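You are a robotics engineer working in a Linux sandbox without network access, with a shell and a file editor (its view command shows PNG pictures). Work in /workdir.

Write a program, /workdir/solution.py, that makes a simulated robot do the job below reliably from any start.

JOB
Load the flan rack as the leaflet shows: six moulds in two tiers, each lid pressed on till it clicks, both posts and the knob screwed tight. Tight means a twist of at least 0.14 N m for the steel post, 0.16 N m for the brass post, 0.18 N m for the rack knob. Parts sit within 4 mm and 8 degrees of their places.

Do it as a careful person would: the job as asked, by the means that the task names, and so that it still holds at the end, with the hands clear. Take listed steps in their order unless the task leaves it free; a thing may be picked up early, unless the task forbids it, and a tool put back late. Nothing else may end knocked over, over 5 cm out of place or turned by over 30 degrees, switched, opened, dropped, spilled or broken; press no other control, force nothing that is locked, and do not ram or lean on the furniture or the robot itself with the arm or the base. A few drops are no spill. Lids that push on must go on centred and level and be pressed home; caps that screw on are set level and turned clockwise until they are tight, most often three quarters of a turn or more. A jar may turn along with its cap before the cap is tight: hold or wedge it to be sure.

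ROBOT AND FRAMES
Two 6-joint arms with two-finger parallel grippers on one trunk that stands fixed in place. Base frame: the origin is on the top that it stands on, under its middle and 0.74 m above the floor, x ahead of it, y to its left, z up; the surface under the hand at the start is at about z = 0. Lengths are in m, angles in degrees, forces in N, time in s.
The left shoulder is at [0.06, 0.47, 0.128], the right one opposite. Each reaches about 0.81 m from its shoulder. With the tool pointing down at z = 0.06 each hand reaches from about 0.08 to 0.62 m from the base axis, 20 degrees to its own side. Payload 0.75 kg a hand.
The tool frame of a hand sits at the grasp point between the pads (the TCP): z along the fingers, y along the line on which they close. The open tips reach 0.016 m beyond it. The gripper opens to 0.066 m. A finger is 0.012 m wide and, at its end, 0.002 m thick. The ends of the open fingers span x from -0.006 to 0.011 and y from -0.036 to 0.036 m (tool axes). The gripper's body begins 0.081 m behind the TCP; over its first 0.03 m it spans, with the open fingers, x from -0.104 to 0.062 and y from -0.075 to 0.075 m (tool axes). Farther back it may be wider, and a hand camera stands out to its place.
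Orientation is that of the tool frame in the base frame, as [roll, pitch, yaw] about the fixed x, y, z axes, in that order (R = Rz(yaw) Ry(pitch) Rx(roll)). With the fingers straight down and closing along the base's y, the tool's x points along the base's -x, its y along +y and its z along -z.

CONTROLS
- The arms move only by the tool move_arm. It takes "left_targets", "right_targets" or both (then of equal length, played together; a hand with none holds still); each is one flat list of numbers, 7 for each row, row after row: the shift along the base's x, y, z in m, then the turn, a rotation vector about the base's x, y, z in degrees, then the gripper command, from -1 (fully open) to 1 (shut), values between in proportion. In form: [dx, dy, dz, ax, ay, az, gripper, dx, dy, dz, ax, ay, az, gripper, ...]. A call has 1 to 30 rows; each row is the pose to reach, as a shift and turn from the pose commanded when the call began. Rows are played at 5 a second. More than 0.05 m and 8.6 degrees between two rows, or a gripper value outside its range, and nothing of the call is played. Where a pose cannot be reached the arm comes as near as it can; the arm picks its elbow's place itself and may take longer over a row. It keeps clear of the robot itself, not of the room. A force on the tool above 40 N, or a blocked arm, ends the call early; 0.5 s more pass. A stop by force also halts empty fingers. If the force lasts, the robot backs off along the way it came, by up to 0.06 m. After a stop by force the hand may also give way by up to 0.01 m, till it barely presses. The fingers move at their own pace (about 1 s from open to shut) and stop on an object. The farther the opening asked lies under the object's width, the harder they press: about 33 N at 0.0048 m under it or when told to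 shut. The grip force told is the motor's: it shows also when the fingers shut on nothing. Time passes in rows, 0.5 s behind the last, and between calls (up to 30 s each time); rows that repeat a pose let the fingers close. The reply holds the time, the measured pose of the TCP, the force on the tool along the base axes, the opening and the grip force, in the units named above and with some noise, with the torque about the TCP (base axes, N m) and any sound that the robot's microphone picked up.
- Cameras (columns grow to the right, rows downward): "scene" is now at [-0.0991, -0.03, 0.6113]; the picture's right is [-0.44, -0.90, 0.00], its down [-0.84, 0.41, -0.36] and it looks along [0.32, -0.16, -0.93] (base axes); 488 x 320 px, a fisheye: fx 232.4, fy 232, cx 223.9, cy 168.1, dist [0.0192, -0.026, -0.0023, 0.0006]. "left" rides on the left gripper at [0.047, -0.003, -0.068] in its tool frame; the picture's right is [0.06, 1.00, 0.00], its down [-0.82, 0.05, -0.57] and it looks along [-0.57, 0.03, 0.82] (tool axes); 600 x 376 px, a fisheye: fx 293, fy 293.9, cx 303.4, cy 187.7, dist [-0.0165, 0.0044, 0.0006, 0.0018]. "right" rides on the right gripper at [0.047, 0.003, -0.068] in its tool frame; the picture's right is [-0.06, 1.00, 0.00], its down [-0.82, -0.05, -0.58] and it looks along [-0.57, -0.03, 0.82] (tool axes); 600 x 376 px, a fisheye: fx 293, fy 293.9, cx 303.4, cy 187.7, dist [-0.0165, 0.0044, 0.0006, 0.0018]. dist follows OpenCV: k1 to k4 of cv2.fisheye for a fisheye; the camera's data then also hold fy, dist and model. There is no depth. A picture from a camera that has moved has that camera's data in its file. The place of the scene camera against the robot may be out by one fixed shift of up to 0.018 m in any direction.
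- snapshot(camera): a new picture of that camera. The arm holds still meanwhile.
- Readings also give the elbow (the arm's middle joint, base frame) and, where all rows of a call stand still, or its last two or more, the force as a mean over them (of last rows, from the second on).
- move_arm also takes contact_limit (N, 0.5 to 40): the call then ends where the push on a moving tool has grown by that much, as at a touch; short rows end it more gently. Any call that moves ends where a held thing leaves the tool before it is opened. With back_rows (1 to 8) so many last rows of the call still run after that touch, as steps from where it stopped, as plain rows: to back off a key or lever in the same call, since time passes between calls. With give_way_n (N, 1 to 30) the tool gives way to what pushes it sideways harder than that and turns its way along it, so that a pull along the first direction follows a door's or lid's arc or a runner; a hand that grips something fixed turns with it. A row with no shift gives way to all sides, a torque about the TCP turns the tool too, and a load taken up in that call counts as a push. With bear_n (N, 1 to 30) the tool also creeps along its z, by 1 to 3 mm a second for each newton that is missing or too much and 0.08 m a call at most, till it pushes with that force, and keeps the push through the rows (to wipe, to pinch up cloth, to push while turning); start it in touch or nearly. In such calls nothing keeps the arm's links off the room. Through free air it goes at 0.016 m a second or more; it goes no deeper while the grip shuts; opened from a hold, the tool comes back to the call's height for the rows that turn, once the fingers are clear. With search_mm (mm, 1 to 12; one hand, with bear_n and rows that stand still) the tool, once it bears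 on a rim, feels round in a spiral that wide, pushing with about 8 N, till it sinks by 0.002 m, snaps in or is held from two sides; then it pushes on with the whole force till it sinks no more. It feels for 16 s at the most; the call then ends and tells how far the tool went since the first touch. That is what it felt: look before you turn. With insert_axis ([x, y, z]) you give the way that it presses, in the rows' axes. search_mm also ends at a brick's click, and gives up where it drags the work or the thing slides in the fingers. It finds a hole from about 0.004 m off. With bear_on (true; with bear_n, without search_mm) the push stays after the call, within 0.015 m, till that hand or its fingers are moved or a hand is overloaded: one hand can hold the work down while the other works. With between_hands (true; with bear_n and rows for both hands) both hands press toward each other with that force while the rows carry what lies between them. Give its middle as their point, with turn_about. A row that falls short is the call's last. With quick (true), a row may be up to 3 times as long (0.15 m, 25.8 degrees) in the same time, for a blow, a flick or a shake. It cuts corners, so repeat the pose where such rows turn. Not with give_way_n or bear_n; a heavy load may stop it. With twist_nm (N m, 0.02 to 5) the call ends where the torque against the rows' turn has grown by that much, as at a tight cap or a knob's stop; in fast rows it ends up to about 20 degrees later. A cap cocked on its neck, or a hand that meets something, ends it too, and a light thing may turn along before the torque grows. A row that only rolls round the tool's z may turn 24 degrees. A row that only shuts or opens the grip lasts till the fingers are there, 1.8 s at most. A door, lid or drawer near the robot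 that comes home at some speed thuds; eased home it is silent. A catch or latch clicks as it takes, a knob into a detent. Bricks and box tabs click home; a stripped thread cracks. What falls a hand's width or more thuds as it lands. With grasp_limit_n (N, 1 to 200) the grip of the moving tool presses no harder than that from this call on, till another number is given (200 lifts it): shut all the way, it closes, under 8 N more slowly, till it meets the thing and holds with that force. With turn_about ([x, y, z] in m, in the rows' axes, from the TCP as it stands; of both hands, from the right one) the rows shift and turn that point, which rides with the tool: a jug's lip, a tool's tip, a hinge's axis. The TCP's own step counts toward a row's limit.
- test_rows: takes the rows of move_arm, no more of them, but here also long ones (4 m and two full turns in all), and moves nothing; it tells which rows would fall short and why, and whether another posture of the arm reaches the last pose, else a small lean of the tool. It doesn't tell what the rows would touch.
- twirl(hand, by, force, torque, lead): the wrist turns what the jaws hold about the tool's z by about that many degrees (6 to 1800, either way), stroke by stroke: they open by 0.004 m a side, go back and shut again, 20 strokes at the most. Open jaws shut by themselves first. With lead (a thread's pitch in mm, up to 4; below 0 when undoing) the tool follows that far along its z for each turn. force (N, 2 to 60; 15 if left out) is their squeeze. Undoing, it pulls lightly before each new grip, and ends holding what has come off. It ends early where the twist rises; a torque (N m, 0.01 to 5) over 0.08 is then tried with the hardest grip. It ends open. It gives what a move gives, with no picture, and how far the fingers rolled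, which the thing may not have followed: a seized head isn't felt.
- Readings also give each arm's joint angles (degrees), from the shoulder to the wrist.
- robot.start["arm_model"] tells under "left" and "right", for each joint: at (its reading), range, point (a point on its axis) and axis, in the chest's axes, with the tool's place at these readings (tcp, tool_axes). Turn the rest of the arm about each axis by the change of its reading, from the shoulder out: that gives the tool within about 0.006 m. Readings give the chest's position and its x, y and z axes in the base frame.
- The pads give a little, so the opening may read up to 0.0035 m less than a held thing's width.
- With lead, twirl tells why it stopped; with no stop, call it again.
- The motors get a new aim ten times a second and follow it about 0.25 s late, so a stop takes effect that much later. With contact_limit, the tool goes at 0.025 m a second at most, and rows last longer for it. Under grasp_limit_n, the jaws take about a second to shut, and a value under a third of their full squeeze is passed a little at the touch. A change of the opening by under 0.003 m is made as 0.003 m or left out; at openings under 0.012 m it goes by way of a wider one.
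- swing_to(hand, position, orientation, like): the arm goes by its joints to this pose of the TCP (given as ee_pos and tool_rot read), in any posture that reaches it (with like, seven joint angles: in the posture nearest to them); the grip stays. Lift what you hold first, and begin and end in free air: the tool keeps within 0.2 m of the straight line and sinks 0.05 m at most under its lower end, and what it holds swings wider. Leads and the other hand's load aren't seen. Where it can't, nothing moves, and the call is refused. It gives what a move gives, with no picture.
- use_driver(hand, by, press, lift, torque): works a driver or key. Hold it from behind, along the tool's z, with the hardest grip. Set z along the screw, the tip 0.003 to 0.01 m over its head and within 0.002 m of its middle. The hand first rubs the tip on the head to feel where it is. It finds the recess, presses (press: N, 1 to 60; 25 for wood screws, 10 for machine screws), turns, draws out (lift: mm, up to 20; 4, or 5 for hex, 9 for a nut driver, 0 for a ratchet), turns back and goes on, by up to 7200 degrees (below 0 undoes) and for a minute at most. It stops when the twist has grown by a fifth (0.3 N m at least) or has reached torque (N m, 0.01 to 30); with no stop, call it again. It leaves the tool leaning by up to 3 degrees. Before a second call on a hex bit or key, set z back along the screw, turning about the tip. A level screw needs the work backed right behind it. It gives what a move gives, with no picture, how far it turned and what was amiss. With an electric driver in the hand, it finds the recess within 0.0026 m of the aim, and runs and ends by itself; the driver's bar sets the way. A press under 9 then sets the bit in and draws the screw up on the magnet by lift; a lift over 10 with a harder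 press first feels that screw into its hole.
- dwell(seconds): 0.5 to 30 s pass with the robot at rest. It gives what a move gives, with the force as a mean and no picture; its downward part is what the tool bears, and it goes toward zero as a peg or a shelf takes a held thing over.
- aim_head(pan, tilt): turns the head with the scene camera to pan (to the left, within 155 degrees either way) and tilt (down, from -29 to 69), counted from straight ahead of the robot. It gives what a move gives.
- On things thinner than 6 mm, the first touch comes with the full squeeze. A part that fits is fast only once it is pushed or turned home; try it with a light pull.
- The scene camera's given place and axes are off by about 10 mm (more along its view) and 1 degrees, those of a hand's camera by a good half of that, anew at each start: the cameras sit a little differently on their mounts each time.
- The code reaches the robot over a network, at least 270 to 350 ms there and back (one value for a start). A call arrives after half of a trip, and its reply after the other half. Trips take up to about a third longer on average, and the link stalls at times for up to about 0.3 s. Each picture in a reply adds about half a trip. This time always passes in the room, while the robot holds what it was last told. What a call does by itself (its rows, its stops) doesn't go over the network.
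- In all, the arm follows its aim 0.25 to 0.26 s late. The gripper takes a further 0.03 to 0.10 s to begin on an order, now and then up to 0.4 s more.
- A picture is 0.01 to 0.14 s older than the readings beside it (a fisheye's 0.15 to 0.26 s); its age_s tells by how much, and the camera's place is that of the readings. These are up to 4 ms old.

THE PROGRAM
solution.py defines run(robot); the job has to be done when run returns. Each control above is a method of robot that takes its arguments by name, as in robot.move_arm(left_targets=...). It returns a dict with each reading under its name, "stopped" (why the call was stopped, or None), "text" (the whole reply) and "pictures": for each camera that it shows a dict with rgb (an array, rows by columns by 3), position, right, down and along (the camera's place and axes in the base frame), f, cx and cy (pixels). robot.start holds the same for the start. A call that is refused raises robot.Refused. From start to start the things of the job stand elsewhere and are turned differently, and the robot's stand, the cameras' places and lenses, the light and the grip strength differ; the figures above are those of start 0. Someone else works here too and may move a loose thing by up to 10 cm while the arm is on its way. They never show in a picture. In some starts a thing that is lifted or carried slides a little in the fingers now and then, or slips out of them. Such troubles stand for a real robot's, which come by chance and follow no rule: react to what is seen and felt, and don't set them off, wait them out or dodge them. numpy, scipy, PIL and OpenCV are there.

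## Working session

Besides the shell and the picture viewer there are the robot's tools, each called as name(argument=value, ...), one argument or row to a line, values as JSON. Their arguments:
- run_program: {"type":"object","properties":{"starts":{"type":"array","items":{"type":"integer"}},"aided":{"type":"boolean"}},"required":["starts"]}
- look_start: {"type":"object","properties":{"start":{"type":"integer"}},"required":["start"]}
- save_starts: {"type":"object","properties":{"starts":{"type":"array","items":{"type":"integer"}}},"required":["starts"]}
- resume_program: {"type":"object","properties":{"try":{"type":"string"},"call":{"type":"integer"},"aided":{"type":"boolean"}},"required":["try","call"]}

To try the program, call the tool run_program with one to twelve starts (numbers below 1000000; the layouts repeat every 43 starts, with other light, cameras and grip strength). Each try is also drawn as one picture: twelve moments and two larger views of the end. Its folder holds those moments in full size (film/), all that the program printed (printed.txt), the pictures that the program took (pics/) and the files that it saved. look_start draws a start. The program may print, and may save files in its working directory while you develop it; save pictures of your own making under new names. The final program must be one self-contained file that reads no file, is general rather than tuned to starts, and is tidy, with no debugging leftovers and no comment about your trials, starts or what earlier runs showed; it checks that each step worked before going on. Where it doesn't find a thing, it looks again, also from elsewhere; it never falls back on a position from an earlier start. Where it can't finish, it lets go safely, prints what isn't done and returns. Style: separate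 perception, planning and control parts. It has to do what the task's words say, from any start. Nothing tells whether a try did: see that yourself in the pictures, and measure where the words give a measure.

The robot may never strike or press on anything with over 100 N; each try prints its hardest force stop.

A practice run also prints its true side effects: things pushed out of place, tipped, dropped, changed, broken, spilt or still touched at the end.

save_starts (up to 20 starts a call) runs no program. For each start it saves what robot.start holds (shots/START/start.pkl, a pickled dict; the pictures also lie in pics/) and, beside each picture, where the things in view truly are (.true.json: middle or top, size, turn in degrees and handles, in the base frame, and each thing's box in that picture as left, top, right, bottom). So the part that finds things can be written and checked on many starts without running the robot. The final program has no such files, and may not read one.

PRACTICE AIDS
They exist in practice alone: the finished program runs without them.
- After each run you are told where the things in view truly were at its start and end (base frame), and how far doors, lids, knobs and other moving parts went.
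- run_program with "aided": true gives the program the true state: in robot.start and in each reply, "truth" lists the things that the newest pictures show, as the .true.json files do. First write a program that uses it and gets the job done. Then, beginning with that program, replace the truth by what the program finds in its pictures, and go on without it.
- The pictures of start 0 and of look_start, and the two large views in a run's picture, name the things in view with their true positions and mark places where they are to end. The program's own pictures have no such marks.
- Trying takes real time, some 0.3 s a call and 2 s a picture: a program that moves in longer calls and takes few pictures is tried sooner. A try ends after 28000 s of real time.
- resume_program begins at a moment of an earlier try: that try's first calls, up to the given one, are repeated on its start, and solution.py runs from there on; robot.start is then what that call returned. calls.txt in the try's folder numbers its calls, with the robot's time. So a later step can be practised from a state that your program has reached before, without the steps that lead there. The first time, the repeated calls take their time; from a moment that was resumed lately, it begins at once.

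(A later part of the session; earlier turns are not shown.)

```bash
cd /workdir && sed -n 330,540p src/d_search.py
```

```text
    plan = np.pad((total / np.where(count > 0, count, np.nan)).astype(np.float32), 25, constant_values=np.nan)
    ways, scores = [rot(way * UP) @ rot([0, np.pi / 2, 0]) for way in np.arange(30) * 6 * DEG], []
    for way in ways:
        yellows = np.apply_along_axis(partial(grid.shifted, plan), 3, bar_points(kind) @ way.T)
        scores.append(np.nan_to_num(pair_contrast(kind, *yellows)).mean(0) * weights)
    best, row, column = np.unravel_index(np.argmax(scores), np.shape(scores))
    return pose(grid.points[row, column] + (height - 3 * MM) * UP, ways[best])


def stud_shows(picture, kind, frame):
    """How far a thin grey bar shows where the stud of a lying post belongs; below 0 if that place looks bare."""
    eye = picture.pose[:3, 3]
    side = np.cross(frame[:3, 2], eye - frame[:3, 3])
    axis = apply(frame, np.linspace(kind.bears + 5 * MM, kind.height - 3 * MM, 10)[:, None] * UP)
    across = np.r_[8, -8, span(2.5, 1.25)][:, None, None] * MM * side / np.linalg.norm(side)
    pixels = picture.project(axis + across)
    yellows = picture.sample(picture.softened('yellow'), pixels)
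    seen = picture.shows(pixels).all(0) & ~behind(eye, axis, [(frame, *kind.solids[0])])
    return (np.tanh(np.maximum(yellows[:2].min(0) - yellows[2:].min(0), 0) / 0.1) - 0.5) @ seen


def search_lying_post(pictures, kind, grid, weights=1):
    """Locate a post that lies on the table, by its colour: its shiny outline does not show reliably."""
    fit = fit_colour(pictures, kind, bar_points(kind), likeliest_bar(pictures, kind, grid, weights),
                     [3 * MM, 3 * MM, 4 * MM, 4 * DEG, 6 * DEG])
    ways = [fit.pose @ pose((0, 0, 0), rot([turn, 0, 0])) @ pose(-kind.bears / 2 * UP) for turn in (0, np.pi)]
    frame = max(ways, key=lambda way: sum(stud_shows(picture, kind, way) for picture in pictures))
    sunk = kind.radius - min(apply(frame, np.outer([0, kind.bears], UP))[:, 2])
    return fit._replace(pose=raised(at_rest(frame, 0), max(sunk, 0)))


def sight_plate(picture, kind, near):
    """Locate a plate from a rough place, with a camera whose tilt may be off."""
    def rim(eye):
        return kind.edges(eye)[:1]

    def found_from(place):
        guess = best_frame(picture, rim, shifted_frames(upright(place), *[span(12 * MM, 2 * MM)] * 3))
        guess = locate(picture, rim, guess, sigmas(10 * MM, 10 * MM, 4 * DEG), reaches=(8, 6, 4, 3)).pose
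        return with_pattern(picture, kind, guess, sigmas(10 * MM, 10 * MM, 4 * DEG, 4 * DEG), reaches=(6, 4, 3, 2, 2))

    likeliest = likeliest_place(picture, kind, near, 0.07)
    fit = found_from(near if likeliest is None else likeliest)
    return fit if fit.support > 0.6 else best_fit([fit, found_from(near)])


def best_sighting(pictures, place, sighting):
    """The best fit that sighting(picture) gives in those pictures that show most around the place."""
    around = place + 70 * MM * heading(np.arange(24) * 15 * DEG)
    pictures = sorted(pictures, key=lambda picture: flat_distance(picture.pose[:3, 3], place)
                      - picture.shows(picture.project(around)).mean())
    return fullest_fit(map(sighting, pictures[:3]))


def search_propped_plate(pictures, kind):
    """Locate a plate that has fallen on other things, so that it lies higher than the table and aslant."""
    look, fits = LOOKS[kind]._replace(inside=60, outside=108), [Fit(np.eye(4), 0, 0, None)]
    for height in np.arange(20, 180, 30) * MM:
        for place in peaks(likeness(pictures, look, TABLE, height), TABLE, 0.1, 3, 0.2):
            rough = fit_colour(pictures, kind, rim_points(kind), pose(place + height * UP), [8 * MM] * 3 + [9 * DEG] * 2)
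            if rough.support > 0.1:
                fits.append(best_sighting(pictures, place, partial(
                    with_pattern, kind=kind, frame=rough.pose, sigma=sigmas(5 * MM, 5 * MM, 4 * DEG, 4 * DEG),
                    reaches=(8, 6, 4, 3, 2))))
    return fullest_fit(fits)


def find_plates(pictures):
    """Rough places of the base and the shelf: the two ringed plates, the base nearer the middle."""
    fits, around = [], 50 * MM * heading(np.arange(12) * 30 * DEG)
    for picture in pictures:
        for place in peaks(likeness([picture], LOOKS[RINGED], TABLE), TABLE, 0.15, 3, 0.35):
            is_blue = np.median(picture.sample(picture.channel('warm'), picture.project(place + around))) < -0.15
            if not is_blue:
                fits.append(sight_plate(picture, RINGED, place + TRAY_FLOOR * UP))
    places = []
    for fit in sorted(fits, key=lambda fit: -fit.support):
        if fit.support > 0.5 and all(flat_distance(fit.pose[:3, 3], place) > 0.15 for place in places):
            places.append(fit.pose[:3, 3] * [1, 1, 0])
    if len(places) < 2:
        raise Trouble('the base and the shelf are not both in view')
    return sorted(places[:2], key=lambda place: abs(place[1]))


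def hide_things(pictures, things):
    around = heading(np.arange(24) * 15 * DEG)
    for picture, (frame, radius, low, high) in product(pictures, solids_of(things)):
        rims = np.vstack([(radius + 3 * MM) * around + height * UP for height in (low, high)])
        hull = cv2.convexHull(picture.project(apply(frame, rims)).round().astype(np.int32))
        cv2.fillConvexPoly(picture.hidden, hull, 1)


def depth_in(mask):
    return cv2.distanceTransform(mask.astype(np.uint8), cv2.DIST_L2, 5) * Grid.STEP


def grown(mask, distance):
    """The mask widened by this distance; narrowed if it is negative."""
    return depth_in(~mask) <= distance if distance > 0 else depth_in(mask) > -distance


class Ground:
    """What covers the table: bare wood, trays, or something foreign that has to be kept clear of."""

    def __init__(self, pictures, things):
        seen_by, floor_by, tray_by = np.zeros((3,) + TABLE.shape)
        for camera in {picture.camera for picture in pictures}:
            views = [(*TABLE.view(picture, 'yellow', 3 * MM), TABLE.view(picture, 'red', 3 * MM)[0])
                     for picture in pictures if picture.camera == camera]
            colours = np.vstack([np.c_[yellow[seen], red[seen]] for yellow, seen, red in views])
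            wood = np.median(colours[(colours[:, 0] > 0.38) & (colours[:, 1] > 0.14)], axis=0)
            for yellow, seen, red in views:
                floor = seen & (cv2.blur(yellow, (3, 3)) > wood[0] - 0.2)
                seen_by += seen
                floor_by += floor
                tray_by += floor & (cv2.blur(red, (3, 3)) < wood[1] - 0.17)
        floor = floor_by > 0.4 * seen_by
        tray = floor & (tray_by > 0.5 * floor_by)
        covered = [TABLE.distances(thing.position) < thing.kind.radius + 10 * MM for thing in things]
        labels = cv2.connectedComponents(grown(np.any([floor] + covered, axis=0), -6 * MM).astype(np.uint8))[1]
        self.table = grown(grown(labels == 1 + np.bincount(labels.ravel())[1:].argmax(), 31 * MM), -25 * MM)
        self.tray = grown(grown(tray, -4 * MM), 4 * MM) & self.table
        self.wood = floor & self.table & ~tray
        self.foreign = grown(grown((seen_by > 0) & ~self.table, -10 * MM), 10 * MM)

    def level(self, place, radius):
        """The height of what a part stands on, judged by what lies around it."""
        around = np.abs(TABLE.distances(place) - radius - 15 * MM) < 5 * MM
        return TRAY_FLOOR if self.tray[around].sum() > self.wood[around].sum() else 0.0


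def take_stock(pictures, known, shoulders, missed):
    """Find the ground, and roughly where those loose parts are that are not yet known.

    missed lists things that a closer look has not borne out; their places count less.
    """
    hide_things(pictures, known)
    free = TABLE.distances((0, 0)) > TRUNK_RADIUS + 20 * MM
    for shoulder in shoulders:
        free &= TABLE.distances(shoulder) > MOUNT_RADIUS
    found, ground = [], None
    for kind, look in [(kind, LOOKS[kind]) for kind in STOCK] + SECOND_LOOKS:
        if kind.twist and ground is None:
            ground = Ground(pictures, known + found)
            free &= grown(ground.table, -12 * MM)
        count = STOCK[kind] - sum(thing.kind is kind for thing in known + found)
        if not count:
            continue
        weights = free * 0.75 ** sum(TABLE.distances(thing.extent[0]) < 35 * MM for thing in missed if thing.kind is kind)
        if look is LYING_POST:
            fit = search_lying_post(pictures, kind, TABLE, weights)
            things = [Thing(kind, fit.pose)] if fit.support > look.least else []
        else:
            things = [Thing(kind, upright(place + TRAY_FLOOR / 2 * UP)) for place in peaks(
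                likeness(pictures, look, TABLE) * weights, TABLE, 1.8 * kind.radius, count, look.least)]
        for thing in things if kind.period else ():
            fit = best_sighting(pictures, thing.position, partial(sight_plate, kind=kind, near=thing.position))
            thing.pose = turned(thing.pose, yaw_of(fit.pose))
        hide_things(pictures, things)
        found += things
    for thing in found:
        if not lies(thing.pose):
            thing.pose[2, 3] = ground.level(thing.position, thing.kind.radius)
    return ground, found


# ======================================================================================
# Perception: the errors in the arms' readings
# ======================================================================================
def solve_calibration(kin, mount, sightings, height):
    """Joint offsets and camera mount that make several sightings of one plate agree.

    A sighting is the joints' readings and the camera's pose in the plate's frame. Also gives
    the plate's pose.
    """
    first = kin.forward(sightings[0][0]) @ mount @ inverse(sightings[0][1])
    plate = upright([*first[:2, 3], height], yaw_of(first))
    aligned = []
    for q, camera in sightings:
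        turn = yaw_of(kin.forward(q) @ mount @ inverse(camera)) - yaw_of(plate)
        aligned.append((q, upright((0, 0, 0), turn - wrap(turn, BASE.period)) @ camera))
    noise = sigmas(0.3 * MM, 0.3 * MM, 0.1 * DEG, 0.1 * DEG)
    prior = np.r_[np.array([0.6, 0.6, 0.6, 2, 2, 2]) * DEG, [0.2 * MM] * 3, np.array([0.15, 0.4, 0.15]) * DEG,
                  sigmas(30 * MM, MM, 1e-5, 1)]

    def misses(scaled):
        x = scaled * prior
        return np.concatenate([step_between(kin.forward(q + x[:6]) @ nudged(mount, x[6:12]),
                                            nudged(plate, x[12:]) @ camera) / noise
                               for q, camera in aligned] + [scaled])

    result = least_squares(misses, np.zeros(18))
    if np.sqrt(np.mean(result.fun ** 2)) > 2.5:
        raise Trouble('the views of a plate do not agree')
    x = result.x * prior
    return x[:6], nudged(mount, x[6:12]), nudged(plate, x[12:])


def shoulder_errors(shoulders, sightings):
    """The turn of each arm about its shoulder that brings their sightings of the base together."""
    slopes = np.array([[*np.cross(UP, seen[:3, 3] - shoulder)[:2], 1] for shoulder, seen in zip(shoulders, sightings)])
    miss = np.r_[(sightings[1] - sightings[0])[:2, 3], wrap(yaw_of(sightings[1]) - yaw_of(sightings[0]), BASE.period)]
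    noise = np.array([2 * MM, 2 * MM, 0.6 * DEG])
    system = np.vstack([slopes.T * [1, -1] / noise[:, None], np.eye(2) / (1.5 * DEG)])
    return np.linalg.lstsq(system, np.r_[miss / noise, 0, 0], rcond=None)[0]
```

```bash
cd /workdir && cat src/c_parts.py
```

```text
# ======================================================================================
# Perception: the parts (each in its own frame, with the origin in the middle of its foot)
# ======================================================================================
PLATE_RADIUS = 90 * MM
RING_CIRCLE, HOLE_CIRCLE = 56 * MM, 70 * MM
BASE_TOP = 14 * MM
SHEET = 2 * MM
HUB_TOP = 14 * MM
STEEL_BODY, BRASS_BODY, STUD = 68 * MM, 57 * MM, 24 * MM
MOULD_TOP = 42 * MM
TRAY_FLOOR = 6 * MM
FULL_GAP = 66 * MM
TRUNK_RADIUS, MOUNT_RADIUS = 50 * MM, 110 * MM


def arc(radius, height, eye, low=-np.inf, high=np.inf, channel='colour', sign=1, strength=0.03,
        count=48, centre=(0, 0)):
    """That part of a circle whose outside faces the eye by between low and high."""
    edges = circle_edges(radius, height, channel, sign, strength, count, centre)
    faces = facing(edges, eye)
    return only(edges, (faces > low) & (faces < high))


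def flanks(bottom, top, eye, count=12):
    """The two outlines of an upright cylinder or cone; its bottom and top are each a radius and a height."""
    spread = np.arccos(min(bottom[0] / np.hypot(eye[0], eye[1]), 1.0))
    sides = heading(np.arctan2(eye[1], eye[0]) + np.array([spread, -spread]))
    return [line_edges(bottom[0] * side + bottom[1] * UP, top[0] * side + top[1] * UP, side, 'colour', 1, 0.025,
                       count) for side in sides]


def ring_centres(top):
    return RING_CIRCLE * heading(np.arange(3) * 120 * DEG) + top * UP


def ring_edges(top, eye):
    walls = ((23.1, 0, -np.inf, -0.1, -1), (24.5, 6.8, -np.inf, -0.1, 1),
             (26, 0, 0.3, np.inf, 1), (26, 6.8, 0.3, np.inf, -1))
    return [arc(radius * MM, top + height * MM, eye, low, high, 'shade', sign, 0.03, 40, centre)
            for centre in ring_centres(top) for radius, height, low, high, sign in walls]


def hub_edges(eye):
    return [arc(11 * MM, HUB_TOP, eye, strength=0.02, count=36),
            arc(3.5 * MM, HUB_TOP, eye, count=24)]


def base_edges(eye):
    return [arc(PLATE_RADIUS, BASE_TOP, eye, channel='warm', strength=0.02, count=120)
            ] + ring_edges(BASE_TOP, eye)


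def ringed_edges(eye):
    return [arc(PLATE_RADIUS, SHEET, eye, count=120)] + ring_edges(SHEET, eye)


def shelf_edges(eye):
    holes = [arc(3.8 * MM, SHEET, eye, count=10, centre=radius * MM * way)
             for radius in (40, 57.8, 75.9) for way in heading(np.array([60, 180, 300]) * DEG)]
    return ringed_edges(eye) + hub_edges(eye) + holes


def hubbed_edges(eye):
    return [arc(PLATE_RADIUS, SHEET, eye, count=120)] + hub_edges(eye)


def cover_edges(eye):
    holes = [arc(4.2 * MM, SHEET, eye, low=0, channel='warm', sign=-1, strength=0.04, count=12, centre=centre)
             for centre in HOLE_CIRCLE * heading(np.arange(12) * 30 * DEG)]
    return [arc(PLATE_RADIUS, SHEET, eye, channel='warm', strength=0.04, count=120)] + hub_edges(eye) + holes


def mould_edges(eye):
    return [arc(26.5 * MM, MOULD_TOP, eye, channel='yellow', sign=-1, strength=0.04, count=72)]


def close_mould_edges(eye):
    return [arc(26.4 * MM, MOULD_TOP, eye, low=-0.3, channel='yellow', sign=-1, strength=0.04, count=72),
            arc(26.8 * MM, MOULD_TOP, eye, high=0.1, strength=0.02, count=72),
            arc(24.7 * MM, 35.8 * MM, eye, high=-0.2, channel='shade', strength=0.015, count=72),
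            arc(22 * MM, 0, eye, low=0.3)]


def lid_edges(eye):
    return [arc(29.8 * MM, 6 * MM, eye, high=0, channel='red', sign=-1, count=72),
            arc(29.8 * MM, 0, eye, low=0.02, channel='red', sign=-1, count=72),
            arc(8.6 * MM, 20.7 * MM, eye, channel='shade', sign=0, strength=0.02, count=30)]


def close_lid_edges(eye):
    return [arc(29.8 * MM, 6 * MM, eye, channel='red', sign=-1, count=72),
            arc(8.2 * MM, 21 * MM, eye, channel='shade', strength=0.012, count=30)]


def post_edges(radius, body, eye):
    shoulder = arc(radius, body, eye, count=40)
    stud = [(np.eye(4), 3 * MM, body, body + STUD)]
    return ([only(shoulder, ~behind(eye, shoulder.points, stud)), arc(radius, 0, eye, low=0.15, count=30),
             arc(3 * MM, body + STUD - MM, eye, high=-0.1, count=20)]
            + flanks((radius, 0), (radius, body), eye, 20) + flanks((3 * MM, body), (3 * MM, body + STUD), eye, 10))


def knob_edges(eye):
    return [arc(16.4 * MM, 25 * MM, eye, high=-0.05, channel='shade', count=60),
            arc(16.65 * MM, 15.4 * MM, eye, low=0.08, strength=0.02, count=60)]


def side_edges(sections, eye):
    """The outline of a part that lies on its side; each of its sections is a cylinder or a cone."""
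    edges = []
    for bottom, top in sections:
        edges += flanks(bottom, top, eye, int((top[1] - bottom[1]) / (1.8 * MM)))
        for (radius, height), outward in ((bottom, -1), (top, 1)):
            in_view = (eye[2] - height) * outward > 0.25 * np.hypot(eye[0], eye[1])
            edges.append(arc(radius, height, eye, low=-np.inf if in_view else 0, count=int(1.8 * radius / MM)))
    return edges


def lies(frame):
    return tilt_of(frame) > 45 * DEG


def at_rest(frame, slight):
    """The frame of a part at rest: upright, if its tilt is slight. If it lies, its y is level."""
    if lies(frame):
        return pose(frame[:3, 3], rot(np.arctan2(frame[1, 2], frame[0, 2]) * UP) @ rot([0, tilt_of(frame), 0]))
    return frame if tilt_of(frame) > slight else upright(frame[:3, 3], yaw_of(frame))


class Kind:
    """A sort of part. Sizes are given in mm and degrees.

    solids are its cylinders (radius, from, to) and period the turn after which it looks the same.
    edges(eye) lists what shows of it, and held_edges(eye) what it is found by in the fingers.
    It is gripped where it is width wide, with the finger tips at the height tips, with squeeze N
    and the hand leaning by lean at most. It first meets its seat at the height entry over it, and
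    sinks to the height rest; the next part sits on it at the height bears. twist is the torque
    in N m at which it is tight, if it is screwed on; drag is how far it is turned along when
    the part on it is tightened. If it can fall over, it then lies tilted by prone; sections
    (radius and height at the bottom, and at the top) give the outline that it then shows.
    """

    def __init__(self, name, solids, edges, held_edges=None, period=0, width=0, tips=0, squeeze=0, lean=0,
                 entry=0, rest=0, bears=0, twist=0, drag=0, prone=0, sections=()):
        self.name, self.squeeze, self.twist = name, squeeze, twist
        self.edges, self.held_edges = edges, held_edges or edges
        self.side_edges = partial(side_edges, np.reshape(sections, (-1, 2, 2)) * MM)
        self.solids = [tuple(size * MM for size in solid) for solid in solids]
        self.width, self.tips, self.entry, self.rest, self.bears = np.array([width, tips, entry, rest, bears]) * MM
        self.period, self.lean, self.drag, self.prone = np.array([period, lean, drag, prone]) * DEG
        self.radius, self.height = max(solid[0] for solid in self.solids), self.solids[-1][2]
        self.opening = min(self.width + 18 * MM, FULL_GAP)
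        self.clear = self.height - self.tips + 8 * MM

    def outline(self, frame):
        """The edges that show of it in this pose, however it is turned about its own axis."""
        return self.side_edges if lies(frame) else self.held_edges if self.period else self.edges


RINGED = Kind('ringed plate', [(90, 0, 2)], ringed_edges, period=120)
BASE = Kind('base', [(90, 0, 14), (3, 14, 26)], base_edges, period=120, bears=14)
SHELF = Kind('shelf', [(90, 0, 2), (11, 2, 14)], shelf_edges, hubbed_edges, period=120,
             width=22, tips=4, squeeze=30, lean=32, entry=24, bears=14, drag=1.5)
COVER = Kind('cover', [(90, 0, 2), (11, 2, 14)], cover_edges, hubbed_edges, period=30,
             width=22, tips=4, squeeze=30, lean=32, entry=24, bears=14, drag=7.5)
MOULD = Kind('mould', [(24, 0, 20), (27, 20, 42)], mould_edges, close_mould_edges,
             width=51, tips=22, squeeze=15, lean=16, entry=7, bears=36.8,
             prone=84, sections=[(22, 0, 26.6, 42)])
LID = Kind('lid', [(30, 0, 7), (8.7, 7, 21)], lid_edges, close_lid_edges,
           width=16, tips=9.5, squeeze=25, lean=16, entry=5, rest=2)
STEEL = Kind('steel post', [(9.5, 0, 68), (3, 68, 92)], partial(post_edges, 9.17 * MM, STEEL_BODY),
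             width=19, tips=48, squeeze=40, lean=12, entry=12, rest=4.5, bears=68, twist=0.14, prone=90)
BRASS = Kind('brass post', [(9.5, 0, 57), (3, 57, 81)], partial(post_edges, 9.28 * MM, BRASS_BODY),
             width=19, tips=36, squeeze=40, lean=12, entry=10, rest=4, bears=57, twist=0.16, prone=90)
KNOB = Kind('knob', [(11, 0, 15), (16.7, 15, 27)], knob_edges,
            width=33, tips=13, squeeze=20, lean=16, entry=10, rest=6.3, twist=0.18,
            prone=70, sections=[(11, 0, 11, 13), (16.6, 15, 16.4, 25)])
POSTS = (BRASS, STEEL)
STOCK = {COVER: 1, SHELF: 1, MOULD: 6, LID: 6, BRASS: 1, KNOB: 1, STEEL: 1}


class Thing:
    """A part, where it was last seen, and its home: the place on the table to which it can go back.

    It is staged once one hand has put it ready for the other.
    """

    def __init__(self, of_kind, at):
        self.kind, self.pose, self.home, self.staged = of_kind, at, at, False

    @property
    def position(self):
        return self.pose[:3, 3]

    @property
    def extent(self):
        """The points under and over its middle that are as low and as high as it reaches."""
        half, tilt = self.kind.height / 2, tilt_of(self.pose)
        return apply(self.pose, half * UP) + np.outer([-1, 1], UP) * (half * np.cos(tilt) + self.kind.radius * np.sin(tilt))

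    @property
    def is_lying_post(self):
        return self.kind in POSTS and lies(self.pose)

    @property
    def clear(self):
        """How far over the place where they grip it the fingers pass freely."""
        return self.kind.radius + 22 * MM if lies(self.pose) else self.kind.clear

    def solids(self):
        return [(self.pose,) + solid for solid in self.kind.solids]


class Rack:
    """The base and the parts that have been put on it, in their order."""

    def __init__(self, base):
        self.base, self.parts, self.level = base, [base], base.position[2]

    def level_pose(self):
        return upright([*self.base.position[:2], self.level], yaw_of(self.base.pose))

    def move_to(self, base_pose):
        for part in self.parts[1:]:
            part.pose = base_pose @ inverse(self.base.pose) @ part.pose
        self.base.pose = base_pose

    def bears(self, thing):
        return flat_distance(thing.position, self.base.position) < PLATE_RADIUS

    def tier(self):
        """The uppermost plate and what stands on it, in the base's frame."""
        tier = self.parts[max(k for k, part in enumerate(self.parts) if part.kind.period):]
        return [Thing(part.kind, inverse(self.base.pose) @ part.pose) for part in tier]

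    def open_mould(self):
        """The first mould without a lid, while the lids of a tier are put on."""
        return self.parts[-3]

    def seat(self, kind):
        """Where the next part belongs, in the base's frame. Of the free rings the farthest comes first."""
        tier = self.tier()
        if kind is MOULD:
            rings = [tier[0].pose @ pose(centre) for centre in ring_centres(tier[0].kind.solids[0][2])]
            free = [ring for ring in rings if all(flat_distance(ring[:3, 3], part.position) > 20 * MM for part in tier)]
            return max(free, key=lambda ring: (self.base.pose @ ring)[0, 3])
        under = tier[-3] if kind is LID else tier[0] if kind.twist else next(p for p in tier if p.kind.twist)
        return upright(under.position + under.kind.bears * UP, kind.drag)

    def edges(self, eye):
        """The edges that show of the uppermost tier, in the base's frame."""
        tier, groups = self.tier(), {}
        for part in tier:
            others = solids_of(other for other in tier[1:] if other is not part)
            for edges in part.kind.edges(apply(inverse(part.pose), eye)):
                points, turn = apply(part.pose, edges.points), part.pose[:3, :3].T
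                rows = np.hstack([points, edges.along @ turn, edges.outward @ turn])
                groups.setdefault(edges[3:], []).append(rows[~behind(eye, points, others)])
        return [Edges(*np.split(np.vstack(rows), 3, axis=1), *look) for look, rows in groups.items()]


def solids_of(things):
    return [solid for thing in things for solid in thing.solids()]


def behind(eye, points, solids, margin=1.2 * MM):
    """Which points have one of the cylinders between them and the eye."""
    hidden = np.zeros(len(points), bool)
    for frame, radius, low, high in solids:
        start = apply(inverse(frame), eye)
        sight = apply(inverse(frame), points) - start
        crossings = (np.array([[low], [high]]) - start[2]) / np.where(sight[:, 2] == 0, 1e-9, sight[:, 2])
        enter, leave = np.clip(np.sort(crossings, axis=0), 0, 0.998)
        nearest = np.clip(-sight[:, :2] @ start[:2] / ((sight[:, :2] ** 2).sum(1) + 1e-12), enter, leave)
        miss = np.linalg.norm(start[:2] + nearest[:, None] * sight[:, :2], axis=1)
        hidden |= (leave > enter) & (miss < radius + margin)
    return hidden


# ======================================================================================
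# Perception: the robot's own fingers
# ======================================================================================
TIP = np.array([2.5, 0, 16]) * MM


def finger_corners(gap, side, heights):
    """The four corners of a finger's cross-section, at these heights over its tip (tool frame)."""
    front, back = -1.42 * MM - 0.36 * heights, 8.53 * MM + 0.192 * heights
    inner, outer = gap / 2 + 0.1 * heights, gap / 2 + 1.68 * MM + 0.46 * heights
    return np.array([np.c_[x, side * y, TIP[2] - heights]
                     for x, y in ((front, inner), (back, inner), (back, outer), (front, outer))])


def finger_edges(gap):
    edges = []
    for side in (1, -1):
        front, back, outer, _ = finger_corners(gap, side, np.array([0, 25, 40]) * MM)
        edges += [line_edges(back[0], front[0], [0, -side, 0], 'light', 1, 0.04, 10, 0.2),
                  line_edges(front[0], front[2], [0, -side, 0], 'light', 1, 0.04, 20, 0.06),
                  line_edges(outer[0], outer[1], [1, side, 0], 'light', 1, 0.04, 16, 0.06)]
    return edges


def hide_fingers(picture, tool, gap):
    mask = np.zeros(picture.hidden.shape, np.uint8)
    for side in (1, -1):
        outline = picture.project(apply(tool, finger_corners(gap, side, np.arange(0, 73, 8) * MM)))
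        for k in range(outline.shape[1] - 1):
            hull = cv2.convexHull(outline[:, k:k + 2].reshape(-1, 2).round().astype(np.int32))
            cv2.fillConvexPoly(mask, hull, 1)
    picture.hidden = cv2.dilate(mask, np.ones((9, 9), np.uint8)).astype(np.float32)


def locate_fingers(picture, tool):
    picture.hidden[:] = 0
    edges = finger_edges(picture.gap)
    points, outward = (np.vstack([e[field] for e in edges]) for field in (0, 2))
    steps = np.arange(-15, 15.1, 1.5) * MM
    shifts = np.stack(np.meshgrid(steps, steps, steps), -1).reshape(-1, 1, 3)
    outside, inside = (picture.sample(picture.channel('shade'),
                                      picture.project(apply(tool, points + shifts + side * outward)))
                       for side in (1.2 * MM, -1.2 * MM))
    best = shifts[np.clip(outside - inside, -1, 1).sum(1).argmax(), 0]
    return fit_edges(picture, lambda eye: edges, tool @ pose(best),
                     sigmas(10 * MM, 10 * MM, 0.7 * DEG, 0.7 * DEG), (6, 4, 2, 2))


def finger_mount(pictures, kin, offsets):
    """The camera's pose in the frame of the fingers, from a picture that shows them well."""
    best, mount = 0.5, None
    for picture in pictures:
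        fit = locate_fingers(picture, kin.forward(picture.joints + offsets))
        if fit.support > best:
            best, mount = fit.support, inverse(fit.pose) @ picture.pose
        if best > 0.93:
            break
    if mount is None:
        raise Trouble('the fingers do not show')
    return mount
```

```bash
cd /workdir && cat src/f_arm.py
```

```text
# ======================================================================================
# Control: one arm
# ======================================================================================
SHOULDER, ELBOW, WRIST_ROLL = np.eye(6)[[1, 2, 5]]


class Arm:
    """Moves one arm, allowing for its joints' friction and sag and for errors in its readings.

    q is what the joints read and aim what their motors were told. A joint comes to rest short
    of its aim by its friction, its sag and a remainder, the bias, which is learnt on the way;
    lead is that part of the aim which makes up for friction.
    hold is the pose of the held thing in the tool's frame; shunned lists grasps that have failed.
    """

    FRICTION = np.array([0.27, 0.66, 0.5, 0.15, 0.17, 0.4]) * DEG
    SAG = np.array([0, 2.3, 2.1, 0, 0, 0]) * DEG
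    STIFFNESS = np.array([43, 265, 227, 10, 37, 10])
    ROLL_RANGE = 162 * DEG
    SNUG = 0.07

    def __init__(self, robot, side):
        self.robot, self.side = robot, side
        self.kin = Kinematics(robot.start['arm_model'][side], np.array(robot.start['chest position']))
        self.offsets, self.grip = np.zeros(6), -1.0
        self.held = self.hold = None
        self.sounds, self.idle_twists, self.shunned = [], [], []
        self.read(robot.start)
        self.mount = inverse(self.tool) @ Picture(robot.start['pictures'][side]).pose
        self.guess_aim()

    def read(self, reply):
        def value(name):
            return np.array(reply[self.side + '_' + name], float)
        seed = value('joint angles')[Kinematics.JOINTS] * DEG
        turn = Rotation.from_euler('xyz', value('tool_rot'), degrees=True).as_matrix()
        exact = self.kin.solve(pose(value('ee_pos'), turn), seed)
        self.q = seed if exact is None or np.abs(exact - seed).max() > 0.3 * DEG else exact
        self.gap, self.squeeze = float(value('finger_gap')), float(value('grip_force'))
        self.twist = -value('wrist_torque') @ turn[:, 2]
        if reply.get('heard'):
            self.sounds.append(str(reply['heard']))

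    @property
    def tool(self):
        return self.kin.forward(self.q + self.offsets)

    def points(self):
        """Points on the hand and on what it holds, in the tool's frame."""
        hand = hand_points(max(self.gap, FULL_GAP * (1 - self.grip) / 2))
        return np.vstack([hand, load_points(self.held.kind, self.hold)]) if self.held else hand

    def pin(self, picture):
        """Give one of this arm's pictures its camera's pose by the present calibration."""
        tool = self.kin.forward(picture.joints + self.offsets)
        picture.pose = tool @ self.mount
        hide_fingers(picture, tool, picture.gap)
        return picture

    def look(self):
        data = self.robot.snapshot(camera=self.side)['pictures'][self.side]
        return self.pin(Picture(data, self.side, self.q, self.gap))

    def sag(self, q):
        return -self.kin.chain(q)[1][2] * self.SAG

    def lag(self):
        return self.aim + self.sag(self.q) - self.q

    def guess_aim(self):
        """After a call that moved the motors' aim by itself, take it to lie where the arm rests."""
        self.aim, self.bias, self.lead, self.aim_known = self.q - self.sag(self.q), np.zeros(6), np.zeros(6), False

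    def relax(self):
        """Aim the motors at where the arm is, so that it presses on nothing."""
        self.lead = np.zeros(6)
        if self.aim_known:
            self.play([self.q - self.sag(self.q) + self.bias])
        else:
            self.swing(self.q)

    def draw_in(self):
        """Bend the elbow, in case that the arm is stretched out straight."""
        self.swing(self.posture(self.kin.drawn_in(self.tool, 20 * MM), self.q))

    def swing(self, q):
        """Go by the joints to a posture near by. Afterwards the motors' aim is known."""
        aim = q - self.sag(q)
        target = self.kin.forward(aim)
        angles = Rotation.from_matrix(target[:3, :3]).as_euler('xyz', degrees=True)
        try:
            self.read(self.robot.swing_to(hand=self.side, position=target[:3, 3].tolist(),
                                          orientation=angles.tolist(), like=np.insert(aim / DEG, 2, 0).tolist()))
        except self.robot.Refused:
            return
        self.aim, self.bias, self.aim_known = aim, np.zeros(6), True

    def send(self, steps, aim, **options):
        """Play rows of shifts and turns that end at this aim."""
        rows = np.array([[*step[:3], *step[3:] / DEG, self.grip] for step in steps])
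        try:
            reply = self.robot.move_arm(**{self.side + '_targets': rows.ravel().tolist()}, **options)
        except self.robot.Refused as refusal:
            raise Trouble('a move of the %s arm was refused: %s' % (self.side, refusal))
        self.read(reply)
        self.aim = aim
        if reply['stopped'] or 'out of reach' in reply['text']:
            self.guess_aim()
        if reply['stopped']:
            raise Trouble('the %s arm was stopped: %s' % (self.side, reply['stopped']))

    def play(self, aims, **options):
        start = self.kin.forward(self.aim)
        self.send([step_between(start, self.kin.forward(aim)) for aim in aims], aims[-1], **options)

    def posture(self, tool, seed):
        """The joint readings, near the seed, that give this pose. A joint at its end may stay a little short."""
        q = self.kin.solve(tool, seed + self.offsets + ELBOW * max(2 * self.kin.STRAIGHTEST - seed[2], 0))
        if q is not None and q[2] > 0.6 * self.kin.STRAIGHTEST:
            allowed = np.clip(q - self.offsets, self.kin.low + 4 * DEG, self.kin.high - 4 * DEG)
            if np.abs(q - self.offsets - allowed).max() < 10 * DEG:
                return allowed
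        raise Trouble('the %s arm cannot reach there' % self.side)

    def track(self, postures):
        """Lead each joint through the postures, its aim running ahead by what friction takes.

        A joint that is to stand still keeps its aim, less that lead.
        """
        level, last, aims = self.aim - self.lead + self.sag(self.q), self.q, []
        self.lead = np.zeros(6)
        for q in postures:
            moves = np.abs(q - last) > 0.02 * DEG
            self.lead = np.where(moves, np.sign(q - last) * self.FRICTION, self.lead)
            last, level = np.where(moves, q, last), np.where(moves, q + self.bias, level)
            aims.append(level - self.sag(last) + self.lead)
        self.play(aims)

    def bound_bias(self):
        """The bias, as far as it agrees with where the free arm has come to rest."""
        return np.clip(self.bias, self.lag() - self.FRICTION, self.lag() + self.FRICTION)

    def follow(self, tools, touching=False):
        """Go through poses that are one row apart. Only a way through free air tells the bias."""
        postures = [self.q]
        for tool in tools:
            postures.append(self.posture(tool, postures[-1]))
        for first in range(1, len(postures), 29):
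            start, stretch = self.q, postures[first:first + 29]
            self.track(stretch + stretch[-1:])
            if not touching:
                last_step = stretch[-1] - ([start] * 4 + stretch)[-4]
                sure = (np.abs(last_step) > 0.25 * DEG) & (np.abs(self.q - start) > 0.15 * DEG)
                self.bias = np.where(sure, self.lag() - np.sign(last_step) * self.FRICTION, self.bound_bias())

    def move(self, target, pace=30 * MM, touching=False):
        self.follow(between(self.kin, self.tool, target, pace)[1:], touching)

    def lift(self, height, way=UP, pace=10 * MM):
        """Raise the tool along this way, drawing it in toward the shoulder where the arm's reach ends."""
        tools = between(self.kin, self.tool, pose(height * way) @ self.tool, pace)[1:]
        self.follow([self.kin.drawn_in(tool) for tool in tools])

    def slopes(self, point):
        """How a point that rides with the tool moves with each joint."""
        tool, jacobian = self.kin.chain(self.q + self.offsets)
        return jacobian[:3] + np.cross(jacobian[3:].T, tool[:3, :3] @ point).T

    def wrist_bends(self, point, shift, way):
        """The turns of the wrist's two bending joints that shift a point of the tool so, except along this way."""
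        return np.r_[0, 0, 0, np.linalg.solve(np.c_[self.slopes(point)[:, 3:5], way], shift)[:2], 0]

    def settle(self, target, point=TIP, way=UP, tolerance=0.5 * MM):
        """Bring a point of the tool onto the line that leads this way to its place in the target pose.

        Only the wrist bends for it, since the large joints go by jerks of some millimetres.
        """
        for _ in range(6):
            turns = self.wrist_bends(point, apply(target, point) - apply(self.tool, point), way)
            turns *= np.abs(turns) * np.linalg.norm(self.slopes(point), axis=0) > tolerance
            if not turns.any():
                break
            self.track([self.q + np.clip(turns, -DEG, DEG)] * 2)
            self.bias = self.bound_bias()

    def centre(self, target):
        """Bring the fingers, which are near this pose, closely to it, unless something holds them off."""
        miss, rise = step_between(self.tool, target), 0.0
        if np.linalg.norm(miss[:3]) > 3.5 * MM or np.linalg.norm(miss[3:5]) > DEG:
            self.move(target, 5 * MM)
        self.settle(target)
        for _ in range(3):
            earlier, rise = rise, apply(target, TIP)[2] - apply(self.tool, TIP)[2]
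            if abs(rise) < 3.5 * MM or abs(rise - earlier) < MM:
                break
            self.dip(TIP, rise, 3 * MM)
            self.settle(target)

    def dip_way(self, point):
        """How a point of the tool moves in a dip, for each unit of height."""
        return self.slopes(point)[:, 1] / self.slopes(point)[2, 1]

    def give(self, point, force):
        """How far the shoulder lets a point of the tool yield to this force from below."""
        return force * self.slopes(point)[2, 1] ** 2 / self.STIFFNESS[1]

    def dip(self, point, rise, short):
        """Raise or lower a point of the tool by the shoulder alone. The other joints stick, so it keeps its line.

        It may end short by so much, where it meets something; if it stops sooner, it is aimed farther.
        """
        slope = self.slopes(point)[2, 1]
        goal = self.q[1] + rise / slope
        for _ in range(3):
            turn, count = SHOULDER * (goal - self.q[1]), int(abs(rise) / (3 * MM)) + 1
            self.track([self.q + turn * min(k + 1, count) / count for k in range(count + 1)])
            if (goal - self.q[1]) * slope * np.sign(rise) < short:
                return
            self.bias = self.bias + SHOULDER * np.clip(goal - self.q[1], -0.4 * DEG, 0.4 * DEG)

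    def before_dip(self, target, point, rise):
        """The pose from which a dip by rise leads to the target."""
        q = self.posture(target, self.q) + self.offsets
        return self.kin.forward(q + SHOULDER * rise / self.slopes(point)[2, 1])

    def press(self, force):
        """Come down on what lies just under the finger tips, and bear on it for a moment with about this force.

        Each joint is aimed on by as much as its share of the force bends it, so that nothing is pushed sideways.
        """
        slopes = self.slopes(TIP)[2]
        rest = np.where(SHOULDER, self.q - self.sag(self.q) + self.bias, self.aim - self.lead)
        touch = rest - SHOULDER * (np.sign(slopes[1]) * self.FRICTION + 3 * MM / slopes[1])
        self.lead = np.zeros(6)
        self.play([touch - share * force * slopes / self.STIFFNESS
                   for share in (0, 0, 0.25, 0.5, 0.75, 1, 1, 1, 1, 0.66, 0.33, 0)] + [rest] * 2)

    def roll_left(self, way):
        """How far the wrist can still roll clockwise (way 1) or back (way -1), seen from above."""
        return self.ROLL_RANGE - way * self.kin.spin * self.aim[5]

    def roll(self, angle):
        count = max(int(np.ceil(abs(angle) / (20 * DEG))), 1)
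        axis = self.kin.forward(self.aim)[:3, 2]
        self.send([np.r_[0, 0, 0, axis * angle * k / count] for k in range(1, count + 1)],
                  self.aim + WRIST_ROLL * self.kin.spin * angle)

    def swivel(self, point, angle):
        """Roll clockwise about a point of the tool. The wrist bends to keep it in place; the large joints bear on."""
        place, postures = apply(self.tool, point), [self.q]
        for _ in range(int(angle / (6 * DEG))):
            q = postures[-1] + WRIST_ROLL * self.kin.spin * 6 * DEG
            postures.append(q + self.wrist_bends(point, place - apply(self.kin.forward(q + self.offsets), point), UP))
        self.lead[:3] = 0
        self.track(postures + postures[-1:])

    def wind(self, goal, snug):
        """Roll clockwise, by small steps once the thing is snug, till its twist has reached the goal.

        It also ends where the fingers slip or the wrist runs out. Gives the twist that the thing has borne, over and
        above the wrist's own friction: the mean of the two highest readings, since the load eases off after each step.
        """
        twists, borne, gap = [], 0.0, self.gap
        while borne < goal and len(twists) < 9 and abs(self.gap - gap) < MM and self.roll_left(1) > 2 * DEG:
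            self.roll(min((3 if snug or twists else 20) * DEG, self.roll_left(1)))
            twists.append(self.twist - np.mean(self.idle_twists))
            if np.mean(twists) < self.SNUG:
                self.idle_twists.append(self.twist)
                twists = []
            borne = sum(sorted(twists)[-2:]) / 2
        return borne

    def clicked(self):
        return any('snap' in sound or 'click' in sound for sound in self.sounds)

    def aim_fingers(self, gap):
        """The fingers go to this gap in the course of the next move."""
        self.grip = 1 - 2 * gap / FULL_GAP

    def open(self, gap, bearing_on=False):
        if not bearing_on:
            self.relax()
        self.aim_fingers(gap)
        self.held = None
        for _ in range(3):
            self.play([self.aim] * 2)
            if self.gap > gap - 4 * MM:
                return
        raise Trouble('the %s hand does not open' % self.side)

    def shut(self, squeeze):
        self.relax()
        self.aim_fingers(0)
        for _ in range(3):
            self.play([self.aim] * 3, grasp_limit_n=squeeze)
            if self.squeeze > 0.6 * min(squeeze, 30):
                return

    def grips(self, kind):
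        return self.grip > 0.99 and kind.width - 5 * MM < self.gap < kind.width + 4 * MM
```

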